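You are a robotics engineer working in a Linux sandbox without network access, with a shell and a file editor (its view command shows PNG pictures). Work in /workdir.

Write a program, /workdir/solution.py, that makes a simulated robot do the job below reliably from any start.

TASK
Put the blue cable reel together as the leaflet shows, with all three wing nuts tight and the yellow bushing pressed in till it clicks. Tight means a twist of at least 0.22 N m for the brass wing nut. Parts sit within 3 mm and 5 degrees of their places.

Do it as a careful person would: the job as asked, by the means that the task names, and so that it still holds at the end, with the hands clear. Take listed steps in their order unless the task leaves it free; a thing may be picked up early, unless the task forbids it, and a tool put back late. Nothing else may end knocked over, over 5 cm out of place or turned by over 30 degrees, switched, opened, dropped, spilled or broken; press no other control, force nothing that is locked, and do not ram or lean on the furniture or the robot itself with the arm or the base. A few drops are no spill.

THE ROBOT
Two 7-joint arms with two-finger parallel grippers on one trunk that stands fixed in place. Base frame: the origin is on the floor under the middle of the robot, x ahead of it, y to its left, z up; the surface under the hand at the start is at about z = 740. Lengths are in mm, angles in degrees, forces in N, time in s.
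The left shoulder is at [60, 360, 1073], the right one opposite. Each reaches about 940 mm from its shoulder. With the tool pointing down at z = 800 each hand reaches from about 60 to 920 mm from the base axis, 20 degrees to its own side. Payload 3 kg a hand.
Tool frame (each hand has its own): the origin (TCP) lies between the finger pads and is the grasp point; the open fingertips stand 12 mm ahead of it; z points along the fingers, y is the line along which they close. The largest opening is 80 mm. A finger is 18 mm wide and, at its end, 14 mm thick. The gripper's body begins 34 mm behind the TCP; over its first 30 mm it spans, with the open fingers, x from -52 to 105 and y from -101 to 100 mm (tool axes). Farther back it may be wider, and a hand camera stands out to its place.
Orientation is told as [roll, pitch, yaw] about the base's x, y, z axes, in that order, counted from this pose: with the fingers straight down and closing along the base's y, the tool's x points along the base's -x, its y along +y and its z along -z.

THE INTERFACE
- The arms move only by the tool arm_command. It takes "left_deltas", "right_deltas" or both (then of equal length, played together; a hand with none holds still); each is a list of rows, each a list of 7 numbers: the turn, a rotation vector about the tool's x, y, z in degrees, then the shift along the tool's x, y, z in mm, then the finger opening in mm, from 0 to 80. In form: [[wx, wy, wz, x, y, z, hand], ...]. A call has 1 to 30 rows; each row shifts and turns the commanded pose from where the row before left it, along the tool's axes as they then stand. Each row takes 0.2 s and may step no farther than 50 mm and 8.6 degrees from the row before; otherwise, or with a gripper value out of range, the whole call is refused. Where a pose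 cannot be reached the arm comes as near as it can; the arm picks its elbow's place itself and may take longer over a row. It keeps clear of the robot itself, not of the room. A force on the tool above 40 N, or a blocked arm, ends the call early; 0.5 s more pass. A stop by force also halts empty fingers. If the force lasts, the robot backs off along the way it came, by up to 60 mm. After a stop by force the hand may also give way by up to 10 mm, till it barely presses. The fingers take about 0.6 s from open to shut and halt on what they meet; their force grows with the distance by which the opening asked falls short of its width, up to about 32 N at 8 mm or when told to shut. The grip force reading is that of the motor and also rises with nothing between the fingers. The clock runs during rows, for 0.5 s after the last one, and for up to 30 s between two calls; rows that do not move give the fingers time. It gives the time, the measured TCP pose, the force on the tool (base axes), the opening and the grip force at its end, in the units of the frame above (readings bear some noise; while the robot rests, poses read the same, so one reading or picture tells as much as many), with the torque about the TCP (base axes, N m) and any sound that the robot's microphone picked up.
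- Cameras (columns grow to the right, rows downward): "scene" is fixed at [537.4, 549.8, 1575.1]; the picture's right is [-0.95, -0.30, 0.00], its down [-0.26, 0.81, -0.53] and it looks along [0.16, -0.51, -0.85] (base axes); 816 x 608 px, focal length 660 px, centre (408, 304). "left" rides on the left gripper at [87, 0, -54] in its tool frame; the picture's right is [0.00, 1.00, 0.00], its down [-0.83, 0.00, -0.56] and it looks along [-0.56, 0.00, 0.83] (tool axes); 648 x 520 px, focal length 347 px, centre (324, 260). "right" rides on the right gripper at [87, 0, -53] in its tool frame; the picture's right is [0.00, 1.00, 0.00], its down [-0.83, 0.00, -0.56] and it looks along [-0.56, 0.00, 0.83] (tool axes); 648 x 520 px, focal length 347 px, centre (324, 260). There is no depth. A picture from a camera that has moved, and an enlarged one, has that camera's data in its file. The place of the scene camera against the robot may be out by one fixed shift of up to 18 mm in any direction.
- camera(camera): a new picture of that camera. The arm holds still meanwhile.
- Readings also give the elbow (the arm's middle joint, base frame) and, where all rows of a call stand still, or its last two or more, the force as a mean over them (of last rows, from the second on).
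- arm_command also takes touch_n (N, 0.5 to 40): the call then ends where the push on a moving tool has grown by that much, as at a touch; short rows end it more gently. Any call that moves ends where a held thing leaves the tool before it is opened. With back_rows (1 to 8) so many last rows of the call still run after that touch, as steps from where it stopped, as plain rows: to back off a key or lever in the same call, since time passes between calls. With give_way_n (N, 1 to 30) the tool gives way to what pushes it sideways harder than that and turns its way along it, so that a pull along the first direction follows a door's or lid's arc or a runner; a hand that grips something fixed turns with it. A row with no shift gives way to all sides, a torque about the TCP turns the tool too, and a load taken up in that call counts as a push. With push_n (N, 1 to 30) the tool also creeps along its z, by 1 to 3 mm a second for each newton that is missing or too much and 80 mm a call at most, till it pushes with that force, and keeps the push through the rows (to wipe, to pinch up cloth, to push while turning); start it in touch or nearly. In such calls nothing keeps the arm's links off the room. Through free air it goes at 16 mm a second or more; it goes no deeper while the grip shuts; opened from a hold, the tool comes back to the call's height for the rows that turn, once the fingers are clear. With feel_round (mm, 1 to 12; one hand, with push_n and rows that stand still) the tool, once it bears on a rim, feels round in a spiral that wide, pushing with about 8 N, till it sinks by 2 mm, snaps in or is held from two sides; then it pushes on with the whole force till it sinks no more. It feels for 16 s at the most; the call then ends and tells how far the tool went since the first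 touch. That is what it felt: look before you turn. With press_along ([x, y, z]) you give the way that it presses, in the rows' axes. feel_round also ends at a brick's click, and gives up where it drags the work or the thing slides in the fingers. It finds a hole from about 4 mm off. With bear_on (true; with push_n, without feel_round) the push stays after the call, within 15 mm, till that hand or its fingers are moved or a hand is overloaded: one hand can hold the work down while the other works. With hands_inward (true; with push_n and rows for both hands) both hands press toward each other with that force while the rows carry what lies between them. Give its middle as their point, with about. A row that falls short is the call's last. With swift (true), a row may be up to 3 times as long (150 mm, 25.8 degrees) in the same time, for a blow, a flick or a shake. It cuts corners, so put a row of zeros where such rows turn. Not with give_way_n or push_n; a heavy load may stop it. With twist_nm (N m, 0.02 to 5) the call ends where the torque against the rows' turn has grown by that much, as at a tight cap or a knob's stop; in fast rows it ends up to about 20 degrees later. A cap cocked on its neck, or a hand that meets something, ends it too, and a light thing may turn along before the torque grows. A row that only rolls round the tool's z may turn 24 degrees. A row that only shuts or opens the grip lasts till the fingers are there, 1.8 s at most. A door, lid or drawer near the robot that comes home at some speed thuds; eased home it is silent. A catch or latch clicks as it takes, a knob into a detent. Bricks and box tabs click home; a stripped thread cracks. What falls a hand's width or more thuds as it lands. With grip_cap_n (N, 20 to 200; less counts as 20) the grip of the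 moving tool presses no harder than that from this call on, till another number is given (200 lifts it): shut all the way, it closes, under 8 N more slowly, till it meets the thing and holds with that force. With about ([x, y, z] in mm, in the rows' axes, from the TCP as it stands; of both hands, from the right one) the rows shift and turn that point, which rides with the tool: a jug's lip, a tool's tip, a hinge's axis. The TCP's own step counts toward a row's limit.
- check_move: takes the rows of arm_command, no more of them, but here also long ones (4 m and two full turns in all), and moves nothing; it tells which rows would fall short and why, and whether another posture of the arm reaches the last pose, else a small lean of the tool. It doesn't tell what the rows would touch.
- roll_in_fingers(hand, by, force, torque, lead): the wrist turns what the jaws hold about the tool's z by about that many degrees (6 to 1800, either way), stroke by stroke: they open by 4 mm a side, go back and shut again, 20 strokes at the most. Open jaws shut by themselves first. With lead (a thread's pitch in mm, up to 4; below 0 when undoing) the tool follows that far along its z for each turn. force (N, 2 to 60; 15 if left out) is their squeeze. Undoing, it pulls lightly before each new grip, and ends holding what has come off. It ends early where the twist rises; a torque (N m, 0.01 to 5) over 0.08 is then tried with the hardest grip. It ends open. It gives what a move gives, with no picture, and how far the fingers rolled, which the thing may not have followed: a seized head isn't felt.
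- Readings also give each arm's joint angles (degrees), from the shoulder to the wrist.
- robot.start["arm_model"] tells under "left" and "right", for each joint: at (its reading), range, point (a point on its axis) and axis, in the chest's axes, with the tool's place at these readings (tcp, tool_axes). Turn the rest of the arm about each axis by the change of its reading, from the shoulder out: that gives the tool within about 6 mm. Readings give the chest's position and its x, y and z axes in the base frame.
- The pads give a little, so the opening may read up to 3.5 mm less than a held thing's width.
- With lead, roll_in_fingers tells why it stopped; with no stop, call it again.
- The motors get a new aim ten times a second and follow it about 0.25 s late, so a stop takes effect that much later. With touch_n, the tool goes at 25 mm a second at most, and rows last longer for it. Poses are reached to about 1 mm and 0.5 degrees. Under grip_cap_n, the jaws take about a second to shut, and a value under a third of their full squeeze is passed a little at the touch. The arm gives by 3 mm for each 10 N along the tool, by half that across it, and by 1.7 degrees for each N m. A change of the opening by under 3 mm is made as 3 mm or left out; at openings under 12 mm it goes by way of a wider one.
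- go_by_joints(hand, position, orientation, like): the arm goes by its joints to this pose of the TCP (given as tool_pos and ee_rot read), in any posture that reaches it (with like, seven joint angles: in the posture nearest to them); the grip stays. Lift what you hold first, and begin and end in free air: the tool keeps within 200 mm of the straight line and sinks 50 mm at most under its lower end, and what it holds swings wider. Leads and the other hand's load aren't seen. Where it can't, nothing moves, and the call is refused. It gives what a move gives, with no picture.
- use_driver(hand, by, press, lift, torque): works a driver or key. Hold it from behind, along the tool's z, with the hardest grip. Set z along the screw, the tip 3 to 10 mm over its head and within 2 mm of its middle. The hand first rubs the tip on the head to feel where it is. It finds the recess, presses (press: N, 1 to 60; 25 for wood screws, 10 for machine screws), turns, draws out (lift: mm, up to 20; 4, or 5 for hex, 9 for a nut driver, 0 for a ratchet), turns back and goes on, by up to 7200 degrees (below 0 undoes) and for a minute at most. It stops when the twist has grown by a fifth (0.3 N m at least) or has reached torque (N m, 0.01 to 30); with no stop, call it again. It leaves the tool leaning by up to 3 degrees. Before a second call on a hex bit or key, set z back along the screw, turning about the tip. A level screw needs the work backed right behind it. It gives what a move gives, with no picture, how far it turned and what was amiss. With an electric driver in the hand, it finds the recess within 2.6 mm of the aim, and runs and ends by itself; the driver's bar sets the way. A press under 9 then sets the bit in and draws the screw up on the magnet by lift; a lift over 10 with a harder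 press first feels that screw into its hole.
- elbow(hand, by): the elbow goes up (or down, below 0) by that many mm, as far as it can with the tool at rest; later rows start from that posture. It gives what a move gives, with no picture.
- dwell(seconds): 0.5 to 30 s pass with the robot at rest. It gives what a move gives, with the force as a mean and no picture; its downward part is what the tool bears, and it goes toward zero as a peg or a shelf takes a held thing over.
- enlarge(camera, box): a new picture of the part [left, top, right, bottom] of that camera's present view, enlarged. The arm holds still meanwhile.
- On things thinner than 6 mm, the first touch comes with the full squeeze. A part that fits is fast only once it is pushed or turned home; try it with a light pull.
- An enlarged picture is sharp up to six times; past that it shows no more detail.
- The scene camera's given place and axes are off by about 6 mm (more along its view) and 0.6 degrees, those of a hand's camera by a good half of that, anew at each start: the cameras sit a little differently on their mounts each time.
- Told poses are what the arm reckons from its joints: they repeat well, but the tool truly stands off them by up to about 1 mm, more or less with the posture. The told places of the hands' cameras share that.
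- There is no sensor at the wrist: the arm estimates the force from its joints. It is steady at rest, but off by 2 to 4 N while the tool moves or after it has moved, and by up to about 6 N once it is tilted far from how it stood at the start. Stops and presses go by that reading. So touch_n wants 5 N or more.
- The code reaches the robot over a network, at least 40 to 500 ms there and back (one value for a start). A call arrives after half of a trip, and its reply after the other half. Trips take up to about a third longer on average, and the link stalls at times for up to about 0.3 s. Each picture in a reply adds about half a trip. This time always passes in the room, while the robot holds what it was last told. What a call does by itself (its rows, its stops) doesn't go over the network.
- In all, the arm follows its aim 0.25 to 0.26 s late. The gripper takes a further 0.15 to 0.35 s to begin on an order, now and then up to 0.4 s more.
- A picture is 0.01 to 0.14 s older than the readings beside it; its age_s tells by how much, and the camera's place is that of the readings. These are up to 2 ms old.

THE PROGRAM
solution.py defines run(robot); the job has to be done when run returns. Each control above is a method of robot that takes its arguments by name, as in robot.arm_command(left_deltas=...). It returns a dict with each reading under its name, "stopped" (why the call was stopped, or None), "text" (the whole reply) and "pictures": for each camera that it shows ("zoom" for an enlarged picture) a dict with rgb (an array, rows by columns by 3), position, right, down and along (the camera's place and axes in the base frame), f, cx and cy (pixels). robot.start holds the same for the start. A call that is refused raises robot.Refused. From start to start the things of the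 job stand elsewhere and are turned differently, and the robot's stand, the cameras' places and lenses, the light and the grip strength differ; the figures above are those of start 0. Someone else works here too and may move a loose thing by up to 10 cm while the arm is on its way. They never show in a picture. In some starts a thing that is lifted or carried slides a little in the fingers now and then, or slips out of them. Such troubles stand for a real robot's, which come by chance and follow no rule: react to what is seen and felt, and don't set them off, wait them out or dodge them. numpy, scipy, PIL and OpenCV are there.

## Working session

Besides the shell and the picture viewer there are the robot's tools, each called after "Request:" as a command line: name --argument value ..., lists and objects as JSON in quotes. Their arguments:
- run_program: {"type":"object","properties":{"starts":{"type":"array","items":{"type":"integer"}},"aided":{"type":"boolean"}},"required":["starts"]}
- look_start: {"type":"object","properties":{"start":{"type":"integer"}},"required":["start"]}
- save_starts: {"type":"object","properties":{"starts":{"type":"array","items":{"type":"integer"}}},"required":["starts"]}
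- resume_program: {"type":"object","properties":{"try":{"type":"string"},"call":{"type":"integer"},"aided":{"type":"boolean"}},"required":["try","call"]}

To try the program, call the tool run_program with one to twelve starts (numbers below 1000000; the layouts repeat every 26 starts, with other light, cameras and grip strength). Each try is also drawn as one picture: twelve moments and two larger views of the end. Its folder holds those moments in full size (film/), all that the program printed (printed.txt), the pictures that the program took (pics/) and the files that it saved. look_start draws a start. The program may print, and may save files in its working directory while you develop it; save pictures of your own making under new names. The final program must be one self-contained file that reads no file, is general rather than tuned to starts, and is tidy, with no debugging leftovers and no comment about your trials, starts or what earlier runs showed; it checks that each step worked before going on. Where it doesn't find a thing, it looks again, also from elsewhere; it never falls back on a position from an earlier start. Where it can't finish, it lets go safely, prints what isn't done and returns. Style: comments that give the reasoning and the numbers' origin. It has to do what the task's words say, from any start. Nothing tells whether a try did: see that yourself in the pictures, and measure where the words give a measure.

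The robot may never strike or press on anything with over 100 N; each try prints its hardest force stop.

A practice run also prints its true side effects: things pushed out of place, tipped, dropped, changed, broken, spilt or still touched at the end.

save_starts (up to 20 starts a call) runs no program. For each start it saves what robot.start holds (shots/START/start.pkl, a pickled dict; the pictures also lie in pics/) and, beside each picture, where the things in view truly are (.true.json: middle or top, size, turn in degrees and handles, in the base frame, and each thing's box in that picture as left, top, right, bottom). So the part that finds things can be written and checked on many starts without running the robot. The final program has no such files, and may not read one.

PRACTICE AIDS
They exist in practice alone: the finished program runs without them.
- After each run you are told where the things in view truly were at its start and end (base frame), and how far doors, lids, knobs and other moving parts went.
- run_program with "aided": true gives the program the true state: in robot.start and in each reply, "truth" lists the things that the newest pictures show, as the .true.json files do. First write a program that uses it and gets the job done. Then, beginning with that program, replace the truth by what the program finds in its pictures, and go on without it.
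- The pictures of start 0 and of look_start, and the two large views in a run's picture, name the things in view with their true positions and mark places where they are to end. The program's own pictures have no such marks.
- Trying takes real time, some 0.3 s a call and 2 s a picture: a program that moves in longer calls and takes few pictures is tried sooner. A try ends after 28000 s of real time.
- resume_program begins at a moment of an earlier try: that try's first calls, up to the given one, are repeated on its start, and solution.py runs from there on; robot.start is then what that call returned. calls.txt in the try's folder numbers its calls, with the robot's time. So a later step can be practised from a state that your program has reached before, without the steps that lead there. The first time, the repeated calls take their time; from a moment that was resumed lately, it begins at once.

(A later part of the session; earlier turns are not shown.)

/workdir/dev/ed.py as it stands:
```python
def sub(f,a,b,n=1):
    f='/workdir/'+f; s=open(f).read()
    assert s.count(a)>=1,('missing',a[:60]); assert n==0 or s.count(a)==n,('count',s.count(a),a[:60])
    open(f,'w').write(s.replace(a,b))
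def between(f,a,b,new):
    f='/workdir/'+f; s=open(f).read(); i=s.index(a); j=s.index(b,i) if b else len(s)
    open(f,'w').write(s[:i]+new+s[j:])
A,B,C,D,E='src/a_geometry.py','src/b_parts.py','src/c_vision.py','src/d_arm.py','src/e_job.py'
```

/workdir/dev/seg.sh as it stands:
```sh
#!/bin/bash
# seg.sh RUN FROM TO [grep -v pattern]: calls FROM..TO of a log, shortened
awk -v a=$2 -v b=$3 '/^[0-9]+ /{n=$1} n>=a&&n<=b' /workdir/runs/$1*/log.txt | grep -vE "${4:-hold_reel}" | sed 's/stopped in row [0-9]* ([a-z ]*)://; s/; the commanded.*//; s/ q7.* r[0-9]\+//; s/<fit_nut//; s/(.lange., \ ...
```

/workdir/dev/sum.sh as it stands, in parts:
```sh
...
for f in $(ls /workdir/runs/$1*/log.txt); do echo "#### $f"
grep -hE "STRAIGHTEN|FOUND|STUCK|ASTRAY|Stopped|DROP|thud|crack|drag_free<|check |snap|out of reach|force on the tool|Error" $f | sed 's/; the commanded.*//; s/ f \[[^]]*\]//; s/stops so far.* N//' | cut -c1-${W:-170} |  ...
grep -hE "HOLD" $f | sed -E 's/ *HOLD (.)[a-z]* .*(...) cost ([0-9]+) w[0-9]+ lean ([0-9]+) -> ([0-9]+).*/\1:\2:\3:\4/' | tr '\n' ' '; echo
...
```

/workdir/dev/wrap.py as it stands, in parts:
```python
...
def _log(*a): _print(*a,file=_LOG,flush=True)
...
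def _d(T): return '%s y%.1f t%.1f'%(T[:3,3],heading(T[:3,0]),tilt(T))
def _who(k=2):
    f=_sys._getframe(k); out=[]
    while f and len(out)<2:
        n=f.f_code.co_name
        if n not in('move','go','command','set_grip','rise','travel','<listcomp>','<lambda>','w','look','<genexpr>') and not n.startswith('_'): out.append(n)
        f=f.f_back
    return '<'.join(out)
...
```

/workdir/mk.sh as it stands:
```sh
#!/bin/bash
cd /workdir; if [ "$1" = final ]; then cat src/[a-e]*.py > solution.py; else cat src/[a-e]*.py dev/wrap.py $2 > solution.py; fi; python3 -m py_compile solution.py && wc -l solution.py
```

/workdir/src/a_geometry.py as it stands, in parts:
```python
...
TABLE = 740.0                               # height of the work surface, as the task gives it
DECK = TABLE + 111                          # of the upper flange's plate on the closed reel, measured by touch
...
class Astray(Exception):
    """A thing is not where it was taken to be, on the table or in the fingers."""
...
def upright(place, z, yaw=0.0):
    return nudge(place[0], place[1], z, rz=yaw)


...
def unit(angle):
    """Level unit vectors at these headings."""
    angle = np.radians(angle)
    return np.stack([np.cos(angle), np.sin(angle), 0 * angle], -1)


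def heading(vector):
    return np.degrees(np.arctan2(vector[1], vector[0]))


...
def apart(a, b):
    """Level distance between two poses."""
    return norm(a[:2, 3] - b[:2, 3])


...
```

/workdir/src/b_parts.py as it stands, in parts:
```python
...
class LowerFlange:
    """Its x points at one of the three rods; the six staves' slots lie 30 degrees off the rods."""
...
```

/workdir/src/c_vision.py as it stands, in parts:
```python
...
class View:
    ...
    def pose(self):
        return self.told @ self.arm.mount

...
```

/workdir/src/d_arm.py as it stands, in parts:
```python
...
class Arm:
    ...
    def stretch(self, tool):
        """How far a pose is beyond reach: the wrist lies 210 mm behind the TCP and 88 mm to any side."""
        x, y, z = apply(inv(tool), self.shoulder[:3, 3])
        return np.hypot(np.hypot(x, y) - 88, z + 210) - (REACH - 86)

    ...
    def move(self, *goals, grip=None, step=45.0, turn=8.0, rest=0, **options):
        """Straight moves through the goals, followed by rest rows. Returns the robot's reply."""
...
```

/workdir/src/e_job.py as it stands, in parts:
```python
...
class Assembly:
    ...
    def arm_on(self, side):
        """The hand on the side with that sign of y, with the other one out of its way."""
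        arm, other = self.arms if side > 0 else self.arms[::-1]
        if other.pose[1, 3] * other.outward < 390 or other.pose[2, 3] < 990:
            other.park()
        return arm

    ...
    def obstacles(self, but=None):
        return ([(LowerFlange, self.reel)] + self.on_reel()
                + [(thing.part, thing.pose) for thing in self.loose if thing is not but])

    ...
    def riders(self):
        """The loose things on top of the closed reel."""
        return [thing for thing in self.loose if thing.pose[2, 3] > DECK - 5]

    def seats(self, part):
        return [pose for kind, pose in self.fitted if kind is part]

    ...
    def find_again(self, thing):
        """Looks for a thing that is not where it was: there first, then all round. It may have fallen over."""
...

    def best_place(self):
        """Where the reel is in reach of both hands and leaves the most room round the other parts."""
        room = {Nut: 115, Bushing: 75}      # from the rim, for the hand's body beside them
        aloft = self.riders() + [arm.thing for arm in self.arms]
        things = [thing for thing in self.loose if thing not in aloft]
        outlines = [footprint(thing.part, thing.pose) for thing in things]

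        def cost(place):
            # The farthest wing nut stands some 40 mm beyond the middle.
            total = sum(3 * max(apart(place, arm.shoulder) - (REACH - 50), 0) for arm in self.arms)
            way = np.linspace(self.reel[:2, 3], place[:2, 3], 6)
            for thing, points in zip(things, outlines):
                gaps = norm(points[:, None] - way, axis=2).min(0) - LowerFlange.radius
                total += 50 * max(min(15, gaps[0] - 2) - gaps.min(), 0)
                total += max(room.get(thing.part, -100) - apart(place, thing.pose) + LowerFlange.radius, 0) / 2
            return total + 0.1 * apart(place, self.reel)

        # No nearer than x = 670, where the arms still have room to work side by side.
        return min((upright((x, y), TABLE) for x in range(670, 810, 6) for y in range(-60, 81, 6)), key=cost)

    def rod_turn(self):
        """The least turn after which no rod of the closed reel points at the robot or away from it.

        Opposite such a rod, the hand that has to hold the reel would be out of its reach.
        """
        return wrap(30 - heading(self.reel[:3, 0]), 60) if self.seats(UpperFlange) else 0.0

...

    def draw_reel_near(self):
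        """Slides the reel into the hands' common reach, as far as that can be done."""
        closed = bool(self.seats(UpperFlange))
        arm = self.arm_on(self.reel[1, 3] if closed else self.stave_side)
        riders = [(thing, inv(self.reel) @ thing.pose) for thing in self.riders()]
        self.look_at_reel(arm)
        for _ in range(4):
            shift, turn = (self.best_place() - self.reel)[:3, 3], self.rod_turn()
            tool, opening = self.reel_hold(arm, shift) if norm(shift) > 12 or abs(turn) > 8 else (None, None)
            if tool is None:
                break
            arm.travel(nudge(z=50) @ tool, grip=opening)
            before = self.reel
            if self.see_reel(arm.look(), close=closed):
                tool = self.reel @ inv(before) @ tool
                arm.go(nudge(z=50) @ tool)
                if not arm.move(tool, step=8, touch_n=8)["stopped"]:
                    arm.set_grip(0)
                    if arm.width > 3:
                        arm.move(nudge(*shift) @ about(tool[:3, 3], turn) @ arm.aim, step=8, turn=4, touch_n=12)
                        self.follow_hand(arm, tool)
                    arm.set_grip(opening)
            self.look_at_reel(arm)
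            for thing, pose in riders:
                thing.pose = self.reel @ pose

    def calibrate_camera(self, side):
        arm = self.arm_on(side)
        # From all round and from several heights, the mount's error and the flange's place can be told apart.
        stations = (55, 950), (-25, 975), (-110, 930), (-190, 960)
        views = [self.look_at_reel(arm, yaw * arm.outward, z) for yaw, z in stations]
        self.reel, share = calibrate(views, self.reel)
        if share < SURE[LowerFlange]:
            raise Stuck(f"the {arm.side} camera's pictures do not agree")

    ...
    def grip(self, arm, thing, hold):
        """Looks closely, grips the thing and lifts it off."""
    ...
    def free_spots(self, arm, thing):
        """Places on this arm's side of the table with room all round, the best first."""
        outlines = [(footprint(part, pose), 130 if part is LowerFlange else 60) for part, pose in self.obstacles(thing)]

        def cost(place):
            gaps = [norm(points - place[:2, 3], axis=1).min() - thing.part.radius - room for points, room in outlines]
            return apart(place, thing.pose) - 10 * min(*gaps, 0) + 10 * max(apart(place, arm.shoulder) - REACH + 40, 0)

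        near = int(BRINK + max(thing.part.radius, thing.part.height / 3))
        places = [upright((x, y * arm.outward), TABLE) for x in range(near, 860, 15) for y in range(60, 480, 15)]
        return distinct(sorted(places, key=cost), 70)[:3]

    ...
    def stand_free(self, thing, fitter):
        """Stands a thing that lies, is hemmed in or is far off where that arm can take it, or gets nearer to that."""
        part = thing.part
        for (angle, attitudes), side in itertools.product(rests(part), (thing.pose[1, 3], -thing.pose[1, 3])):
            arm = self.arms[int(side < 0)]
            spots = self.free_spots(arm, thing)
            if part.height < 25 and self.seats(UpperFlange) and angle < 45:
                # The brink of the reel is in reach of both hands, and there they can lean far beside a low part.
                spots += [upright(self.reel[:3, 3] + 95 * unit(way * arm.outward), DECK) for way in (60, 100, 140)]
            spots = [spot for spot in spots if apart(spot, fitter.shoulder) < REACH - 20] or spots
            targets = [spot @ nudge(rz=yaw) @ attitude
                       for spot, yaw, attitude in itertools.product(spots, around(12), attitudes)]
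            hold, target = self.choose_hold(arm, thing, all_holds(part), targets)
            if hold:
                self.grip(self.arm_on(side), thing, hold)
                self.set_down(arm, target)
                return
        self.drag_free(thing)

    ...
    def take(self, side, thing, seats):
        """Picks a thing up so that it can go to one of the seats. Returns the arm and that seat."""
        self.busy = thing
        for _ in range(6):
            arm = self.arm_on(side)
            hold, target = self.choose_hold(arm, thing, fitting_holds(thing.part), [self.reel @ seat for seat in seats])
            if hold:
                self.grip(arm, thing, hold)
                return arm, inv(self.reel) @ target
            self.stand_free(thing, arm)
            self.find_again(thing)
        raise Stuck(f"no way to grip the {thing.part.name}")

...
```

```bash
cd /workdir; grep -nE "drag_free<|FOUND|HOLD .*nut|ASTRAY|STUCK|set_down|== STATE" runs/059_start116/log.txt | sed 's/stopped in row [0-9]* ([a-z ]*)://; s/; the commanded.*//; s/ q7.* r[0-9]\+//; s/<stand_free//; s/  */ /g' | cut -d: -f2- | awk '/wing nut/{p=1} p' | cut -c1-170 | head -120; cat dev/state.py
```

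```text
 HOLD right wing nut cost 0 w14 lean 0 -> 0 [763.4 -28.4 851. ] y-169.0 t0.0
== STATE 427 fit_nut
 HOLD right wing nut cost 183 w33 lean 38 -> 38 [ 602. -240. 742.9] y-30.0 t0.0
!! ASTRAY fit_nut the wing nut goes astray [667.1 197.9 740. ] y82.0 t0.0 line ['fit_nut', 'take', 'stand_free', 'grip']
== STATE 471 astray 0
 FOUND wing nut [728.2 220.6 750.3] y-64.2 t61.0 z2 -0.48 xup 0.00 ERR [-1.3 0. -0.3] y1.8 truetilt 119
== STATE 484 recover
490 l drag_free [723.1 217.1 929.6] y-59.9 l0.1 f [ 1. -0.9 -3. ] m-0.01 w 13.9 g 0.0 
491 l drag_free [723.5 218.1 781. ] y-59.8 l0.1 f [ 0.1 0.1 -1.9] m0.19 w 13.9 g 0.1 
492 l drag_free [723.3 217.4 761.8] y-59.8 l0.1 f [ 0.8 -1.5 -1.8] m0.20 w 13.9 g 0.0 
493 l drag_free [616.5 216.4 752.1] y-59.7 l0.5 f [ 9.1 -2.6 5.2] m-0.03 w 13.3 g 0.1 
494 l drag_free [614.2 217.5 924.3] y-60.2 l0.3 f [-2.1 -0.8 -5.2] m-0.02 w 13.9 g 0.1 
 FOUND wing nut [697.8 199.9 747.4] y-59.5 t86.4 z2 0.06 xup -0.37 ERR [-0.2 -0.1 1. ] y-0.5 truetilt 90
506 l drag_free [693. 195.3 929. ] y-60.0 l0.1 f [ 1.9 -0.6 -2.1] m-0.05 w 13.9 g 0.1 
507 l drag_free [692.3 196.4 780.4] y-60.0 l0.1 f [ 0.2 -1.6 -1.8] m0.00 w 13.9 g 0.0 
508 l drag_free [693.5 195.7 760. ] y-60.0 l0.1 f [ 0.3 0.5 -1.4] m0.01 w 13.9 g 0.1 
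509 l drag_free [680.3 190.2 758.6] y-60.0 l0.7 f [-0.7 -1.2 -2.3] m-0.05 w 13.9 g 0.1 stops so far: 1, the hardest at 40 N the force on the tool passed its limit at 40 N
510 l drag_free [680.9 190.4 928.9] y-59.9 l0.4 f [ 0. -0.5 -1.6] m-0.12 w 13.9 g 0.2 stops so far: 1, the hardest at 40 N
 FOUND wing nut [680.8 195.2 750.4] y120.0 t61.0 z2 -0.48 xup 0.00 ERR [-0.4 0. -0.2] y-0.0 truetilt 119
521 l drag_free [675.6 192.7 929.8] y-59.9 l0.1 f [ 1. 2.8 -3.8] m-0.20 w 13.9 g 0.1 stops so far: 1, the hardest at 40 N
522 l drag_free [675.6 193.1 779.9] y-59.9 l0.1 f [ 0. -0.9 -2.6] m-0.09 w 13.9 g 0.1 stops so far: 1, the hardest at 40 N
523 l drag_free [675.1 193.2 759.8] y-59.9 l0.1 f [ 2.4 -1.8 -1.6] m-0.02 w 13.9 g 0.0 stops so far: 1, the hardest at 40 N
524 l drag_free [614.9 217.1 752.1] y-59.7 l0.3 f [ 7.4 -7.3 4.8] m0.00 w 13.6 g 0.1 stops so far: 1, the hardest at 40 N
525 l drag_free [612.4 220.2 923.9] y-59.8 l0.0 f [-0.1 -2.2 -1.4] m-0.18 w 13.9 g 0.0 stops so far: 1, the hardest at 40 N
 FOUND wing nut [661.1 190.6 747.5] y-62.6 t87.0 z2 0.05 xup -0.37 ERR [-1.3 0.1 1. ] y-0.6 truetilt 90
537 l drag_free [655.9 186.6 929.2] y-60.2 l0.2 f [-0.3 -0.3 -2.3] m0.02 w 13.6 g 0.0 stops so far: 1, the hardest at 40 N
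538 l drag_free [655.1 187.5 780.1] y-60.1 l0.1 f [ 1.3 -1. -3.8] m-0.06 w 13.6 g 0.1 stops so far: 1, the hardest at 40 N
539 l drag_free [656.7 186.8 760.3] y-60.1 l0.1 f [-1.5 -1.4 -0.4] m0.03 w 13.6 g 0.1 stops so far: 1, the hardest at 40 N
540 l drag_free [669.8 186.7 759.1] y-60.1 l0.1 f [-1.8 -0.9 -1.9] m-0.21 w 13.6 g 0.2 stops so far: 2, the hardest at 40 N the force on the tool passed its limit at 40 N
541 l drag_free [669.6 187. 929.2] y-60.1 l0.1 f [ 1.2 -0.2 -2.5] m-0.02 w 13.6 g 0.1 stops so far: 2, the hardest at 40 N
 FOUND wing nut [667.8 192.2 747.6] y-60.5 t88.5 z2 0.03 xup -0.38 ERR [-0.5 -0.5 0.9] y-1.5 truetilt 90
552 l drag_free [662.6 187.7 929.8] y-59.8 l0.1 f [-0.3 -0.5 -1.5] m-0.09 w 13.9 g 0.1 stops so far: 2, the hardest at 40 N
553 l drag_free [661.8 188.5 780.1] y-60.2 l0.0 f [ 1.2 0. -3.9] m0.02 w 13.9 g 0.1 stops so far: 2, the hardest at 40 N
554 l drag_free [663.5 187.9 760. ] y-60.2 l0.0 f [ 0.6 -0.3 -2.8] m0.12 w 13.9 g 0.1 stops so far: 2, the hardest at 40 N
555 l drag_free [698.3 188.9 758.5] y-60.1 l0.2 f [-3.2 -1.8 3.9] m0.01 w 14.3 g 1.3 stops so far: 2, the hardest at 40 N
556 l drag_free [698.3 189.2 927.3] y-60.1 l0.0 f [ 2.2 0.4 -2.6] m-0.04 w 13.9 g 0.0 stops so far: 2, the hardest at 40 N
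 FOUND wing nut [693.9 198.2 748.4] y-52.9 t88.6 z2 -0.02 xup -0.38 ERR [-1.7 0.5 1.2] y3.1 truetilt 90
567 l drag_free [689.2 193.9 928.5] y-59.9 l0.2 f [ 0.2 -1.4 -2.2] m0.02 w 13.6 g 0.0 stops so far: 2, the hardest at 40 N
568 l drag_free [689. 194. 781.2] y-59.9 l0.2 f [ 0.1 -1.2 -2. ] m0.15 w 13.6 g 0.1 stops so far: 2, the hardest at 40 N
569 l drag_free [689. 193.6 761. ] y-59.9 l0.2 f [ 0.7 -1.1 -1.2] m0.10 w 13.6 g 0.2 stops so far: 2, the hardest at 40 N
570 l drag_free [659.2 181.7 758.2] y-59.8 l0.3 f [3.9 1.7 6. ] m-0.01 w 13.9 g 2.3 stops so far: 2, the hardest at 40 N
571 l drag_free [656.8 181.5 923.6] y-59.9 l0.1 f [ 0.7 0.8 -4.8] m0.04 w 13.6 g 0.0 stops so far: 2, the hardest at 40 N
 FOUND wing nut [662.9 183.2 750.4] y119.2 t61.0 z2 -0.48 xup 0.00 ERR [-0.3 -0.8 -0.2] y-0.8 truetilt 119
!! STUCK fit_nut no way to grip the wing nut line ['fit_nut', 'take']
== STATE 583 stuck
 FOUND wing nut [663. 183. 750.4] y120.1 t61.0 z2 -0.48 xup 0.00 ERR [-0.2 -1.2 -0.2] y0.1 truetilt 119
== STATE 593 recover
599 l drag_free [659.1 181.7 930.4] y-60.1 l0.1 f [ 0.7 -2.2 -3.4] m-0.03 w 13.6 g 0.0 stops so far: 2, the hardest at 40 N
600 l drag_free [657.8 181.3 780. ] y-60.1 l0.1 f [-0.2 -0.8 -2.1] m-0.04 w 13.6 g 0.0 stops so far: 2, the hardest at 40 N
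601 l drag_free [658.5 180.2 759.7] y-60.1 l0.1 f [1.4 1. 0. ] m0.01 w 13.6 g 0.2 stops so far: 2, the hardest at 40 N
602 l drag_free [611.8 226.2 752.3] y-59.9 l0.3 f [ 4.5 -8.6 6.3] m0.15 w 13.9 g 0.1 stops so far: 2, the hardest at 40 N
603 l drag_free [611.4 227.9 924.1] y-59.9 l0.3 f [ 0.7 -0.4 -2.2] m-0.03 w 13.6 g 0.1 stops so far: 2, the hardest at 40 N
 FOUND wing nut [658. 184.7 747.8] y-43.9 t89.6 z2 -0.01 xup -0.37 ERR [-0.6 -0.1 0.7] y1.1 truetilt 90
615 l drag_free [654.3 179.3 929.8] y-60.0 l0.2 f [ 0.7 -0.8 -3.2] m0.09 w 13.9 g 0.0 stops so far: 2, the hardest at 40 N
616 l drag_free [654.2 180. 780.3] y-60.0 l0.2 f [ 1.4 0.6 -2.4] m-0.09 w 13.9 g 0.0 stops so far: 2, the hardest at 40 N
617 l drag_free [654.8 180.2 760.6] y-60.0 l0.2 f [-0.3 0.2 -0.8] m0.19 w 13.9 g 0.0 stops so far: 2, the hardest at 40 N touch
618 l drag_free [689. 179.8 761. ] y-60.0 l0.1 f [-4.4 -1.4 8.1] m-0.07 w 14.3 g 2.3 stops so far: 2, the hardest at 40 N
619 l drag_free [689.1 179.8 925.6] y-60.0 l0.1 f [ 0.4 1.1 -2.4] m-0.05 w 13.9 g 0.1 stops so far: 2, the hardest at 40 N
 FOUND wing nut [686.6 187.2 747.5] y-49.3 t87.4 z2 0.04 xup 0.34 ERR [-0.7 -0.8 0.9] y-0.3 truetilt 90
631 l drag_free [682.2 182.6 930. ] y-60.3 l0.2 f [-1. -1.1 -1.9] m-0.23 w 13.6 g 0.1 stops so far: 2, the hardest at 40 N
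632 l drag_free [681.9 183.1 780. ] y-60.2 l0.1 f [-0.4 0.2 -0.4] m-0.04 w 13.6 g 0.1 stops so far: 2, the hardest at 40 N
633 l drag_free [681.8 182.8 765.4] y-60.2 l0.1 f [-0.2 -0.2 -3.3] m-0.05 w 13.6 g 0.1 stops so far: 2, the hardest at 40 N touch
634 l drag_free [668.2 184. 758.8] y-60.2 l0.1 f [ 1.1 -0.1 -3.7] m-0.06 w 13.6 g 0.1 stops so far: 3, the hardest at 40 N the force on the tool passed its limit at 40 N 
635 l drag_free [667.9 184. 930.5] y-60.2 l0.1 f [ 1.8 -0.7 -2.6] m-0.04 w 13.6 g 0.1 stops so far: 3, the hardest at 40 N
 FOUND wing nut [676.7 178.7 750.4] y138.0 t61.0 z2 -0.48 xup 0.00 ERR [-0.9 0.5 -0.2] y2.0 truetilt 119
646 l drag_free [672.8 175.3 929.4] y-60.1 l0.3 f [ 2.1 -0.5 -3.9] m-0.04 w 13.9 g 0.1 stops so far: 3, the hardest at 40 N
647 l drag_free [673.5 175.3 779.6] y-60.0 l0.1 f [ 1.9 -1.2 -2.6] m-0.08 w 13.9 g 0.0 stops so far: 3, the hardest at 40 N
648 l drag_free [672.4 175.2 759.7] y-59.9 l0.1 f [ 0.4 -0.9 -2. ] m-0.05 w 13.9 g 0.0 stops so far: 3, the hardest at 40 N
649 l drag_free [611.8 199. 752.2] y-59.8 l0.6 f [ 7.5 -8.3 5.6] m0.01 w 13.9 g 0.1 stops so far: 3, the hardest at 40 N
650 l drag_free [609.6 200.6 922.9] y-59.9 l0.1 f [ 0.2 -1.6 -3.2] m-0.15 w 13.9 g 0.1 stops so far: 3, the hardest at 40 N
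 FOUND wing nut [651.4 172.4 750.3] y-62.4 t61.0 z2 -0.48 xup 0.00 ERR [-1. 0.5 -0.3] y0.6 truetilt 119
662 l drag_free [646.1 168.8 928.9] y-59.9 l0.1 f [-0.1 -1.4 -2.3] m-0.04 w 13.6 g 0.0 stops so far: 3, the hardest at 40 N
663 l drag_free [646.8 169. 782.1] y-59.9 l0.1 f [ 1. -0.2 -4. ] m-0.09 w 13.6 g 0.0 stops so far: 3, the hardest at 40 N
664 l drag_free [647.2 169.5 762. ] y-59.9 l0.1 f [ 1.1 -0.6 0.3] m0.05 w 13.6 g 0.1 stops so far: 3, the hardest at 40 N
665 l drag_free [600.9 214. 752.4] y-59.7 l0.4 f [ 8.1 -10.7 4.8] m0.13 w 13.6 g 0.0 stops so far: 3, the hardest at 40 N
666 l drag_free [598.5 218.3 923.6] y-59.9 l0.1 f [ 3. 0.1 -2. ] m-0.17 w 13.6 g 0.2 stops so far: 3, the hardest at 40 N
 FOUND wing nut [641. 171.5 750.4] y141.4 t61.0 z2 -0.48 xup 0.00 ERR [-0.1 -1. -0.2] y-0.6 truetilt 119
678 l drag_free [637.1 167.1 930.4] y-60.1 l0.2 f [-0.9 0.7 -3. ] m0.10 w 14.3 g 0.1 stops so far: 3, the hardest at 40 N
679 l drag_free [637. 169. 780.] y-59.9 l0.1 f [ 0.6 -1.3 -1.1] m-0.11 w 14.3 g 0.0 stops so far: 3, the hardest at 40 N
680 l drag_free [637.4 168.2 760. ] y-59.9 l0.1 f [-0.6 -1.1 -0.4] m-0.09 w 14.3 g 0.2 stops so far: 3, the hardest at 40 N touch
681 l drag_free [613.7 228.8 752.1] y-59.9 l0.5 f [ 2.2 -6.8 6.1] m-0.02 w 14.3 g 0.5 stops so far: 3, the hardest at 40 N
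682 l drag_free [612. 231.7 925.4] y-59.9 l0.1 f [-0.8 -0.8 -2.9] m-0.01 w 14.3 g 0.0 stops so far: 3, the hardest at 40 N
 FOUND wing nut [640.9 183.3 740. ] y178.8 t0.0 z2 1.00 xup 0.00 ERR [-0.1 0.3 0.5] y-2.2 truetilt 0
!! STUCK fit_nut no way to grip the wing nut line ['fit_nut', 'take']
== STATE 691 stuck
 FOUND wing nut [640.7 183.2 740. ] y180.0 t0.0 z2 1.00 xup 0.00 ERR [-0.3 0.2 0.5] y-1.0 truetilt 0
== STATE 701 recover
 HOLD right wing nut cost 141 w14 lean 21 -> 21 [648.2 -62.6 853.9] y90.0 t0.0
!! ASTRAY fit_nut the wing nut goes astray [639.6 182.7 740. ] y-178.4 t0.0 line ['fit_nut', 'take', 'stand_free', 'grip']
== STATE 744 astray 0
 FOUND wing nut [644.4 183.6 740. ] y162.1 t0.0 z2 1.00 xup 0.00 ERR [-0.6 0.6 0.5] y0.1 truetilt 0
== STATE 756 recover
 HOLD right wing nut cost 180 w14 lean 0 -> 0 [671.6 -23.1 851. ] y-169.0 t0.0
== STATE 822 fit_nut
 HOLD left wing nut cost 0 w14 lean 0 -> 0 [726.8 49.3 851. ] y-169.0 t0.0
== STATE 887 fit_nut
900 r carry<set_down [646.8 -64.1 884.3] y75.0 l20.8 f [-1.3 -0.7 -1.9] m-0.03 w 38.8 g 40.8 stops so far: 3, the hardest at 40 N
901 r set_down [646.5 -63.4 885.3] y75.0 l20.8 f [-0.8 -0.6 -1.5] m0.04 w 38.8 g 40.1 stops so far: 3, the hardest at 40 N
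902 r set_down [646.5 -63.7 870.2] y75.0 l20.8 f [-0.8 0.2 -0.1] m-0.10 w 38.8 g 40.1 stops so far: 3, the hardest at 40 N touch
903 r set_down [646.4 -63.6 870.2] y75.0 l20.8 f [-0.8 0.5 0. ] m-0.11 w 63.6 g 0.1 stops so far: 3, the hardest at 40 N
904 r set_down [644. -73.8 895.4] y75.0 l20.9 f [-0.4 -0.7 -2.7] m-0.18 w 63.6 g 0.2 stops so far: 3, the hardest at 40 N
 FOUND bushing [646.9 -65.3 851. ] y0.9 t0.0 z2 1.00 xup 0.00 ERR [ 0.9 -0.3 0. ] y0.0 truetilt 0
== STATE 936 fit_bushing
import pickle,sys,glob,numpy as np
S=pickle.load(open(glob.glob('/workdir/runs/%s*/log.pkl'%sys.argv[1])[0],'rb'))['states']
def L(o):
    if isinstance(o,np.ndarray): return np.round(o,6).tolist()
    if isinstance(o,dict): return {k:L(v) for k,v in o.items()}
    if isinstance(o,(list,tuple)): return [L(v) for v in o]
    return o
print('STATE=',repr(L(S[int(sys.argv[2])])))
```

```bash
cd /workdir; for f in runs/05[3-9]*/log.txt; do grep -hE "FOUND (wing nut|bushing)" $f | head -1 | sed "s#^#$(dirname $f | cut -d/ -f2) #" | cut -c1-100; done
```

```text
054_start52     FOUND wing nut [584.9 241.7 740. ] y1.3 t0.0 z2 1.00 xup 0.00 ERR [0.9 0.7 0.5] y0.3
054_start60     FOUND wing nut [606.6 336.7 740. ] y-97.0 t0.0 z2 1.00 xup -0.00 ERR [-0.4 -0.3  0.5
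054_start61     FOUND wing nut [ 664.4 -149.4  740. ] y170.9 t0.0 z2 1.00 xup 0.00 ERR [-0.6 -0.4  0
054_start63     FOUND wing nut [ 678.9 -261.2  740. ] y115.4 t0.0 z2 1.00 xup 0.00 ERR [-1.1  0.8  0
055_start64     FOUND bushing [645.1 -62.6 851. ] y10.2 t0.0 z2 1.00 xup 0.00 ERR [1.1 0.4 0. ] y0.0
055_start80     FOUND wing nut [669.6 352.4 740. ] y-73.3 t0.0 z2 1.00 xup 0.00 ERR [ 0.6 -0.6  0.5]
055_start81     FOUND wing nut [585.4 196.4 740. ] y-59.3 t0.0 z2 1.00 xup 0.00 ERR [-0.6  0.4  0.5]
055_start84     FOUND wing nut [ 561.8 -169.6  740. ] y-57.7 t0.0 z2 1.00 xup 0.00 ERR [-0.2 -0.6  0
055_start86     FOUND wing nut [ 569.7 -335.4  740. ] y-56.2 t0.0 z2 1.00 xup 0.00 ERR [-0.3  0.6  0
055_start88     FOUND wing nut [ 557.8 -338.2  740. ] y-79.3 t0.0 z2 1.00 xup 0.00 ERR [-0.2 -0.2  0
056_start81     FOUND wing nut [657.6 -46.2 851. ] y10.4 t0.0 z2 1.00 xup 0.00 ERR [-0.4  0.8  0.5] 
057_start104     FOUND wing nut [592.4 277.8 740. ] y-60.1 t0.0 z2 1.00 xup 0.00 ERR [ 0.4 -0.2  0.5
057_start105     FOUND wing nut [587.5 255.1 740. ] y-58.6 t0.0 z2 1.00 xup 0.00 ERR [-0.5  0.1  0.5
057_start106     FOUND wing nut [ 584.  -256.9  740. ] y-102.7 t0.0 z2 1.00 xup -0.00 ERR [ 0.  -0.9
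057_start107     FOUND wing nut [586.9 466.  740. ] y-30.5 t0.0 z2 1.00 xup 0.00 ERR [-0.1  1.   0.5
057_start108     FOUND wing nut [586.7 226.2 740. ] y-60.8 t0.0 z2 1.00 xup 0.00 ERR [-0.3  2.2  0.5
057_start109     FOUND wing nut [615.4 465.2 740. ] y-29.5 t0.0 z2 1.00 xup 0.00 ERR [-0.6 -0.8  0.5
057_start113     FOUND bushing [ 571.1 -246.   740. ] y74.6 t0.0 z2 1.00 xup 0.00 ERR [1.1 2.  0. ] 
059_start105     FOUND wing nut [ 782.1 -225.1  740. ] y-120.3 t0.0 z2 1.00 xup -0.00 ERR [0.1 0.9 0
059_start107     FOUND wing nut [644.7 -63.5 851. ] y92.6 t0.0 z2 1.00 xup 0.00 ERR [-0.3  0.5  0.5]
059_start111     FOUND wing nut [754.2 -82.6 851. ] y-22.6 t0.0 z2 1.00 xup 0.00 ERR [-0.8  0.4  0.5
059_start116     FOUND wing nut [728.2 220.6 750.3] y-64.2 t61.0 z2 -0.48 xup 0.00 ERR [-1.3  0.  -0
059_start130     FOUND wing nut [582.7 242.9 740. ] y-90.0 t0.0 z2 1.00 xup 0.00 ERR [-0.3  0.9  0.5
059_start131     FOUND wing nut [656.9 233.8 750.4] y120.0 t61.0 z2 -0.48 xup 0.00 ERR [-0.3 -0.4 -0
059_start132     FOUND wing nut [670.1 291.2 750.3] y91.2 t61.0 z2 -0.48 xup 0.00 ERR [ 1.4  0.4 -0.
059_start133     FOUND wing nut [588.8 227.8 740. ] y-80.8 t0.0 z2 1.00 xup 0.00 ERR [-0.2 -0.2  0.5
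059_start136     FOUND wing nut [ 561.9 -138.2  740. ] y-71.7 t0.0 z2 1.00 xup 0.00 ERR [-0.1 -0.2  
```

```bash
cd /workdir; FORCE=1 W=200 dev/seg.sh 059_start116 455 472 "locate_held|   all|fit locate"; echo; FORCE=1 W=200 dev/seg.sh 059_start116 728 745 "locate_held|   all|fit locate"; echo; FORCE=1 W=200 dev/seg.sh 059_start131 440 505 "locate_held|   all|fit locate|look_|find_again" | head -60
```

```text
455 check reaches<choose_hold left hand would fall short: row 5, 6, 7 (row 5: the arm would meet the other arm; short by 90.0 mm and 46.0 degrees; no clear post
456 check reaches<choose_hold left hand would fall short: row 5, 6, 7 (row 5: the arm would meet the other arm; short by 90.0 mm and 46.0 degrees; no clear post
457 check reaches<choose_hold left hand would fall short: row 5, 6, 7 (row 5: the arm would meet the other arm; short by 96.0 mm and 12.0 degrees; no clear post
458 check reaches<choose_hold left hand would fall short: row 5, 6, 7 (row 5: the arm would meet the other arm; short by 94.0 mm and 8.0 degrees; no clear postu
459 check reaches<choose_hold left hand would fall short: row 5, 6, 7 (row 5: the arm would meet the other arm; short by 96.0 mm and 12.0 degrees; no clear post
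461 check reaches<choose_hold left hand would fall short: row 5, 6, 7 (row 5: the arm would meet the other arm; short by 96.0 mm and 29.0 degrees; no clear post
 HOLD right wing nut cost 183 w33 lean 38 -> 38 [ 602. -240. 742.9] y-30.0 t0.0
464 r grip<stand_free [651.6 205.5 958.4] y166.8 l37.8 f [ 0.2 -2.6 -0.7] m0.08 w 49.6 g 0.0 
465 r grip<stand_free [651. 205.7 784. ] y167.0 l38.1 f [-1.2 -1.1 -1.3] m0.06 w 49.6 g 0.0 
467 r grip<stand_free [657.6 199.6 775. ] y171.8 l38.2 f [-0.1 -1.1 -0.6] m-0.13 w 49.6 g 0.0 
468 r grip<stand_free [663.1 198.5 767.6] y172.1 l38.0 f [-0.3 -1.5 -0.4] m0.11 w 49.6 g 0.1 
469 r grip<stand_free [662.8 198.7 767.6] y172.2 l37.6 f [ 0.8 -1.9 -0.3] m0.04 w 0.0 g 32.1 
470 r grip<stand_free [662.9 198.7 767.6] y172.2 l37.6 f [ 0.6 -2. -0.1] m0.06 w 49.6 g 0.1 
471 r grip<stand_free [657.7 198.5 773.9] y172.1 l37.6 f [ 0.9 -2. -1.2] m0.10 w 49.6 g 0.0 
!! ASTRAY fit_nut the wing nut goes astray [667.1 197.9 740. ] y82.0 t0.0 line ['fit_nut', 'take', 'stand_free', 'grip']
== STATE 471 astray 0
472 r free_hands<recover [657.7 199.3 930. ] y171.8 l37.9 f [-0.2 -1.2 -0.8] m0.00 w 49.6 g 0.1 

728 check reaches<choose_hold left hand would fall short: row 5, 6, 7 (row 5: the arm would meet the other arm; short by 83.0 mm and 0.0 degrees; no clear postu
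729 check reaches<choose_hold left hand would fall short: row 5, 6, 7 (row 5: the arm would meet the other arm; short by 72.0 mm and 0.0 degrees; no clear postu
730 check reaches<choose_hold left hand would fall short: row 5, 6, 7, 8 (row 5: the arm would meet the other arm; short by 14.0 mm and 11.0 degrees; no clear p
731 check reaches<choose_hold left hand would fall short: row 5, 6, 7 (row 5: the arm would meet the other arm; short by 77.0 mm and 37.0 degrees; no clear post
732 check reaches<choose_hold left hand would fall short: row 5, 6, 7 (row 5: the arm would meet the other arm; short by 79.0 mm and 39.0 degrees; no clear post
733 check reaches<choose_hold left hand would fall short: row 5, 6, 7 (row 5: the arm would meet the other arm; short by 76.0 mm and 37.0 degrees; no clear post
734 check reaches<choose_hold left hand would fall short: row 5, 6, 7 (row 5: the arm would meet the other arm; short by 71.0 mm and 34.0 degrees; no clear post
 HOLD right wing nut cost 141 w14 lean 21 -> 21 [648.2 -62.6 853.9] y90.0 t0.0
737 r grip<stand_free [624. 188.1 931.2] y160.2 l20.8 f [-0.2 -0.9 -0.2] m0.00 w 29.6 g 0.1 stops so far: 3, the hardest at 40 N
738 r grip<stand_free [624.9 189.2 789.4] y160.1 l20.8 f [-0.6 -1. 0.3] m0.07 w 29.6 g 0.0 stops so far: 3, the hardest at 40 N
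740 r grip<stand_free [626.9 186.9 778.8] y161.6 l21.3 f [-0.9 -1.9 -0.3] m0.04 w 29.6 g 0.1 stops so far: 3, the hardest at 40 N
741 r grip<stand_free [634.8 184.4 757.1] y161.5 l21.3 f [-1.2 -1.6 1. ] m0.15 w 29.6 g 0.1 stops so far: 3, the hardest at 40 N
742 r grip<stand_free [634.6 186.5 761.1] y161.7 l21.0 f [-2.1 0.2 5.7] m0.00 w 2.4 g 41.2 stops so far: 3, the hardest at 40 N
743 r grip<stand_free [634.4 186.3 761. ] y161.7 l21.0 f [-1.5 -1.1 0.1] m0.01 w 30.3 g 0.1 stops so far: 3, the hardest at 40 N
744 r grip<stand_free [627.5 186.4 777.6] y161.7 l21.1 f [-1.4 -1.5 -0.4] m0.07 w 30.3 g 0.1 stops so far: 3, the hardest at 40 N
!! ASTRAY fit_nut the wing nut goes astray [639.6 182.7 740. ] y-178.4 t0.0 line ['fit_nut', 'take', 'stand_free', 'grip']
== STATE 744 astray 0
745 r free_hands<recover [627.7 186.5 929.6] y161.6 l20.9 f [-0.3 -0.6 -0.5] m-0.02 w 30.3 g 0.1 stops so far: 3, the hardest at 40 N

== STATE 442 recover
 HOLD left wing nut cost 141 w33 lean 21 -> 21 [737.2 115.1 853.9] y-150.0 t0.0
447 l grip<stand_free [681.2 212.2 931.2] y-58.7 l21.0 f [-0.5 -0.6 -1.6] m0.18 w 49.5 g 0.0 
448 l grip<stand_free [680.6 212.7 784.9] y-58.6 l21.0 f [ 0.4 1.3 -0.3] m0.05 w 49.5 g 0.1 
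450 l grip<stand_free [683. 207. 773.8] y-52.2 l21.0 f [-1.3 1.2 -0.3] m0.18 w 49.5 g 0.0 
451 l grip<stand_free [684.9 204.8 767.5] y-52.3 l21.0 f [ 0. 0.9 -0.6] m0.20 w 49.5 g 0.0 
452 l grip<stand_free [684.9 204.6 768.3] y-52.3 l21.2 f [1.6 0.6 1.2] m0.15 w 8.8 g 30.1 
453 l grip<stand_free [685.1 204.7 767.4] y-52.2 l20.9 f [0.7 0.5 0.1] m0.20 w 50.2 g 0.0 
454 l grip<stand_free [682.8 206.6 773.9] y-52.3 l20.8 f [ 1.1 0.3 -0.4] m0.00 w 50.2 g 0.1 
!! ASTRAY fit_nut the wing nut goes astray [687.4 201. 740. ] y-142.1 t0.0 line ['fit_nut', 'take', 'stand_free', 'grip']
== STATE 454 astray 1
455 l free_hands<recover [682.3 206.9 929.9] y-52.2 l21.0 f [ 0. 0.6 -2.2] m0.25 w 50.2 g 0.2 
 FOUND wing nut [693.6 204.8 740. ] y36.0 t0.0 z2 1.00 xup 0.00 ERR [-0.4 -0.2 0.5] y1.0 truetilt 0
== STATE 465 recover
 HOLD left wing nut cost 141 w33 lean 21 -> 21 [737.1 115.1 853.9] y30.0 t0.0
470 l grip<stand_free [686.4 214.9 931.6] y-54.1 l21.0 f [ 0.3 0.8 -1.2] m0.21 w 49.9 g 0.1 
471 l grip<stand_free [686.6 213.7 786.1] y-54.0 l21.0 f [ 2.5 0.8 -0.9] m0.05 w 49.9 g 0.0 
473 l grip<stand_free [690.4 211.5 775.3] y-59.4 l21.1 f [0.2 0.6 0.8] m0.07 w 49.9 g 0.1 
474 l grip<stand_free [691.6 208. 766.8] y-59.5 l20.9 f [0.4 0.7 0.8] m0.16 w 49.9 g 0.0 
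475 l grip<stand_free [691.6 208. 766.9] y-59.5 l20.9 f [1.1 0.9 1. ] m0.11 w 0.0 g 21.3 
476 l grip<stand_free [691.6 208. 766.9] y-59.5 l20.9 f [1.1 0.8 0.7] m0.10 w 49.9 g 0.2 
477 l grip<stand_free [690.2 210.9 774.2] y-59.5 l20.9 f [ 0.4 0.4 -0.3] m0.14 w 49.9 g 0.1 
!! ASTRAY fit_nut the wing nut goes astray [694.1 204. 740. ] y30.5 t0.0 line ['fit_nut', 'take', 'stand_free', 'grip']
== STATE 477 astray 1
478 l free_hands<recover [689.3 210.6 930. ] y-59.5 l20.8 f [-0.9 0.7 -0.6] m0.14 w 49.9 g 0.1 
 FOUND wing nut [700. 182.5 740. ] y100.0 t0.0 z2 1.00 xup 0.00 ERR [-0. -0.5 0.5] y0.0 truetilt 0
== STATE 488 recover
!! STUCK fit_nut no way to grip the wing nut line ['fit_nut', 'take', 'stand_free', 'drag_free']
== STATE 490 stuck
 FOUND wing nut [700. 182.4 740. ] y101.3 t0.0 z2 1.00 xup 0.00 ERR [ 0. -0.6 0.5] y1.3 truetilt 0
== STATE 500 recover
!! STUCK fit_nut no way to grip the wing nut line ['fit_nut', 'take', 'stand_free', 'drag_free']
== STATE 502 stuck
```

```bash
cd /workdir; cp -r src old/src_059 2>/dev/null; python3 - <<'E'
exec(open('dev/ed.py').read())
sub(E,'''    def best_place(self):
        """Where the reel is in reach of both hands and leaves the most room round the other parts."""
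''','''    def best_place(self, cramped=None):
        """Where the reel is in reach of both hands and leaves the most room round the other parts.

        To give a cramped part all the room that it needs, it may leave one hand's reach.
        """
''')
sub(E,'''                total += max(room.get(thing.part, -100) - apart(place, thing.pose) + LowerFlange.radius, 0) / 2
''','''                lack = max(room.get(thing.part, -100) - apart(place, thing.pose) + LowerFlange.radius, 0)
                total += lack * (5 if thing is cramped else 0.5)
''')
sub(E,'''        return min((upright((x, y), TABLE) for x in range(670, 810, 6) for y in range(-60, 81, 6)), key=cost)
''','''        ys = range(-180, 181, 6) if cramped else range(-60, 81, 6)
        return min((upright((x, y), TABLE) for x in range(670, 810, 6) for y in ys), key=cost)
''')
sub(E,'''        room = {Nut: 115, Bushing: 75}      # from the rim, for the hand's body beside them
''','''        # From the rim, for the hand's body beside them. The standing bushing can be taken at any yaw.
        room = {Nut: 115, Bushing: 115 if cramped else 75}
''')
sub(E,'''    def draw_reel_near(self):
        """Slides the reel into the hands' common reach, as far as that can be done."""
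        closed = bool(self.seats(UpperFlange))
        arm = self.arm_on(self.reel[1, 3] if closed else self.stave_side)
''','''    def slide_reel(self, cramped=None):
        """Slides the reel to its best place, as far as that can be done."""
        closed = bool(self.seats(UpperFlange))
        arm = self.arm_on((self.reel + self.best_place(cramped))[1, 3] if closed else self.stave_side)
''')
sub(E,'''(self.best_place() - self.reel)[:3, 3], self.rod_turn()''','''(self.best_place(cramped) - self.reel)[:3, 3], self.rod_turn()''')
sub(E,'draw_reel_near','slide_reel',0)
sub(E,'''        places = [upright((x, y * arm.outward), TABLE) for x in range(near, 860, 15) for y in range(60, 480, 15)]
''','''        # The closed reel may have been slid aside for the moment, and has to get back to the middle.
        inner = 210 if self.seats(UpperFlange) else 60
        places = [upright((x, y * arm.outward), TABLE) for x in range(near, 860, 15) for y in range(inner, 480, 15)]
''')
sub(E,'''            arm = self.arms[int(side < 0)]
''','''            arm = self.arm_on(side)
''')
sub(E,'''                self.grip(self.arm_on(side), thing, hold)
''','''                self.grip(arm, thing, hold)
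''')
sub(E,'''            self.stand_free(thing, arm)
            self.find_again(thing)
''','''            # With the fingers on the table, the hand's body is lower than the closed reel, and spans 105 mm.
            cramped = self.seats(UpperFlange) and thing not in self.riders() and apart(thing.pose, self.reel) < 225
            if cramped:
                self.slide_reel(thing)
            self.stand_free(thing, arm)
            self.find_again(thing)
            if cramped:
                self.slide_reel()
''')
E
grep -n "draw_reel_near" -r dev/*.py dev/*.sh | head
cat > /tmp/x.py <<'E'
# stress: lets nuts and the bushing fall on their way
_carry=Arm.carry
_drops=collections.Counter()
def _carry2(s,goal,obstacles):
    t=s.thing; who=_who()
    if t.part not in (Nut,Bushing) or 'bring' not in who or _drops[id(t)]: return _carry(s,goal,obstacles)
    _drops[id(t)]+=1
    rng=np.random.default_rng(int(abs(t.pose[0,3]*1000)))
    reel=obstacles[0][1]; way=(t.pose-reel)[:3,3]; way[2]=0
    far=rng.uniform(105,215) if t.part is Nut else rng.uniform(120,220)
    at=upright(reel[:3,3]+far*unit(heading(way)*1.0+rng.uniform(-45,10)*np.sign(way[1])),DECK+rng.uniform(20,35),heading(t.pose[:3,0]))
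    if s.stretch(at@inv(s.held))>0: at=upright(reel[:3,3]+far*unit(heading(way)),DECK+25,heading(t.pose[:3,0]))
    _carry(s,at,obstacles); _log('FORCED',_d(at),'far %.0f'%far)
    s.thing=None; s.move(grip=s.hold.opening+15,rest=5); raise Astray(t)
Arm.carry=_carry2
_sr=Assembly.slide_reel
def _slide(s,c=None):
    a=s.reel; _sr(s,c); _log('    SLID',c and _d(c.pose),_d(a),'->',_d(s.reel))
Assembly.slide_reel=_slide
TRUTH=0
E
./mk.sh dev /tmp/x.py; sed -i 's/STRAIGHTEN|FOUND/STRAIGHTEN|SLID|FORCED|FOUND/' dev/sum.sh; awk 'length>120{print FILENAME": "FNR}' src/*.py
```

```text
dev/x2.py:2:    job=Assembly(robot); job.survey(); job.draw_reel_near(); job.calibrate_cameras()
2205 solution.py
```

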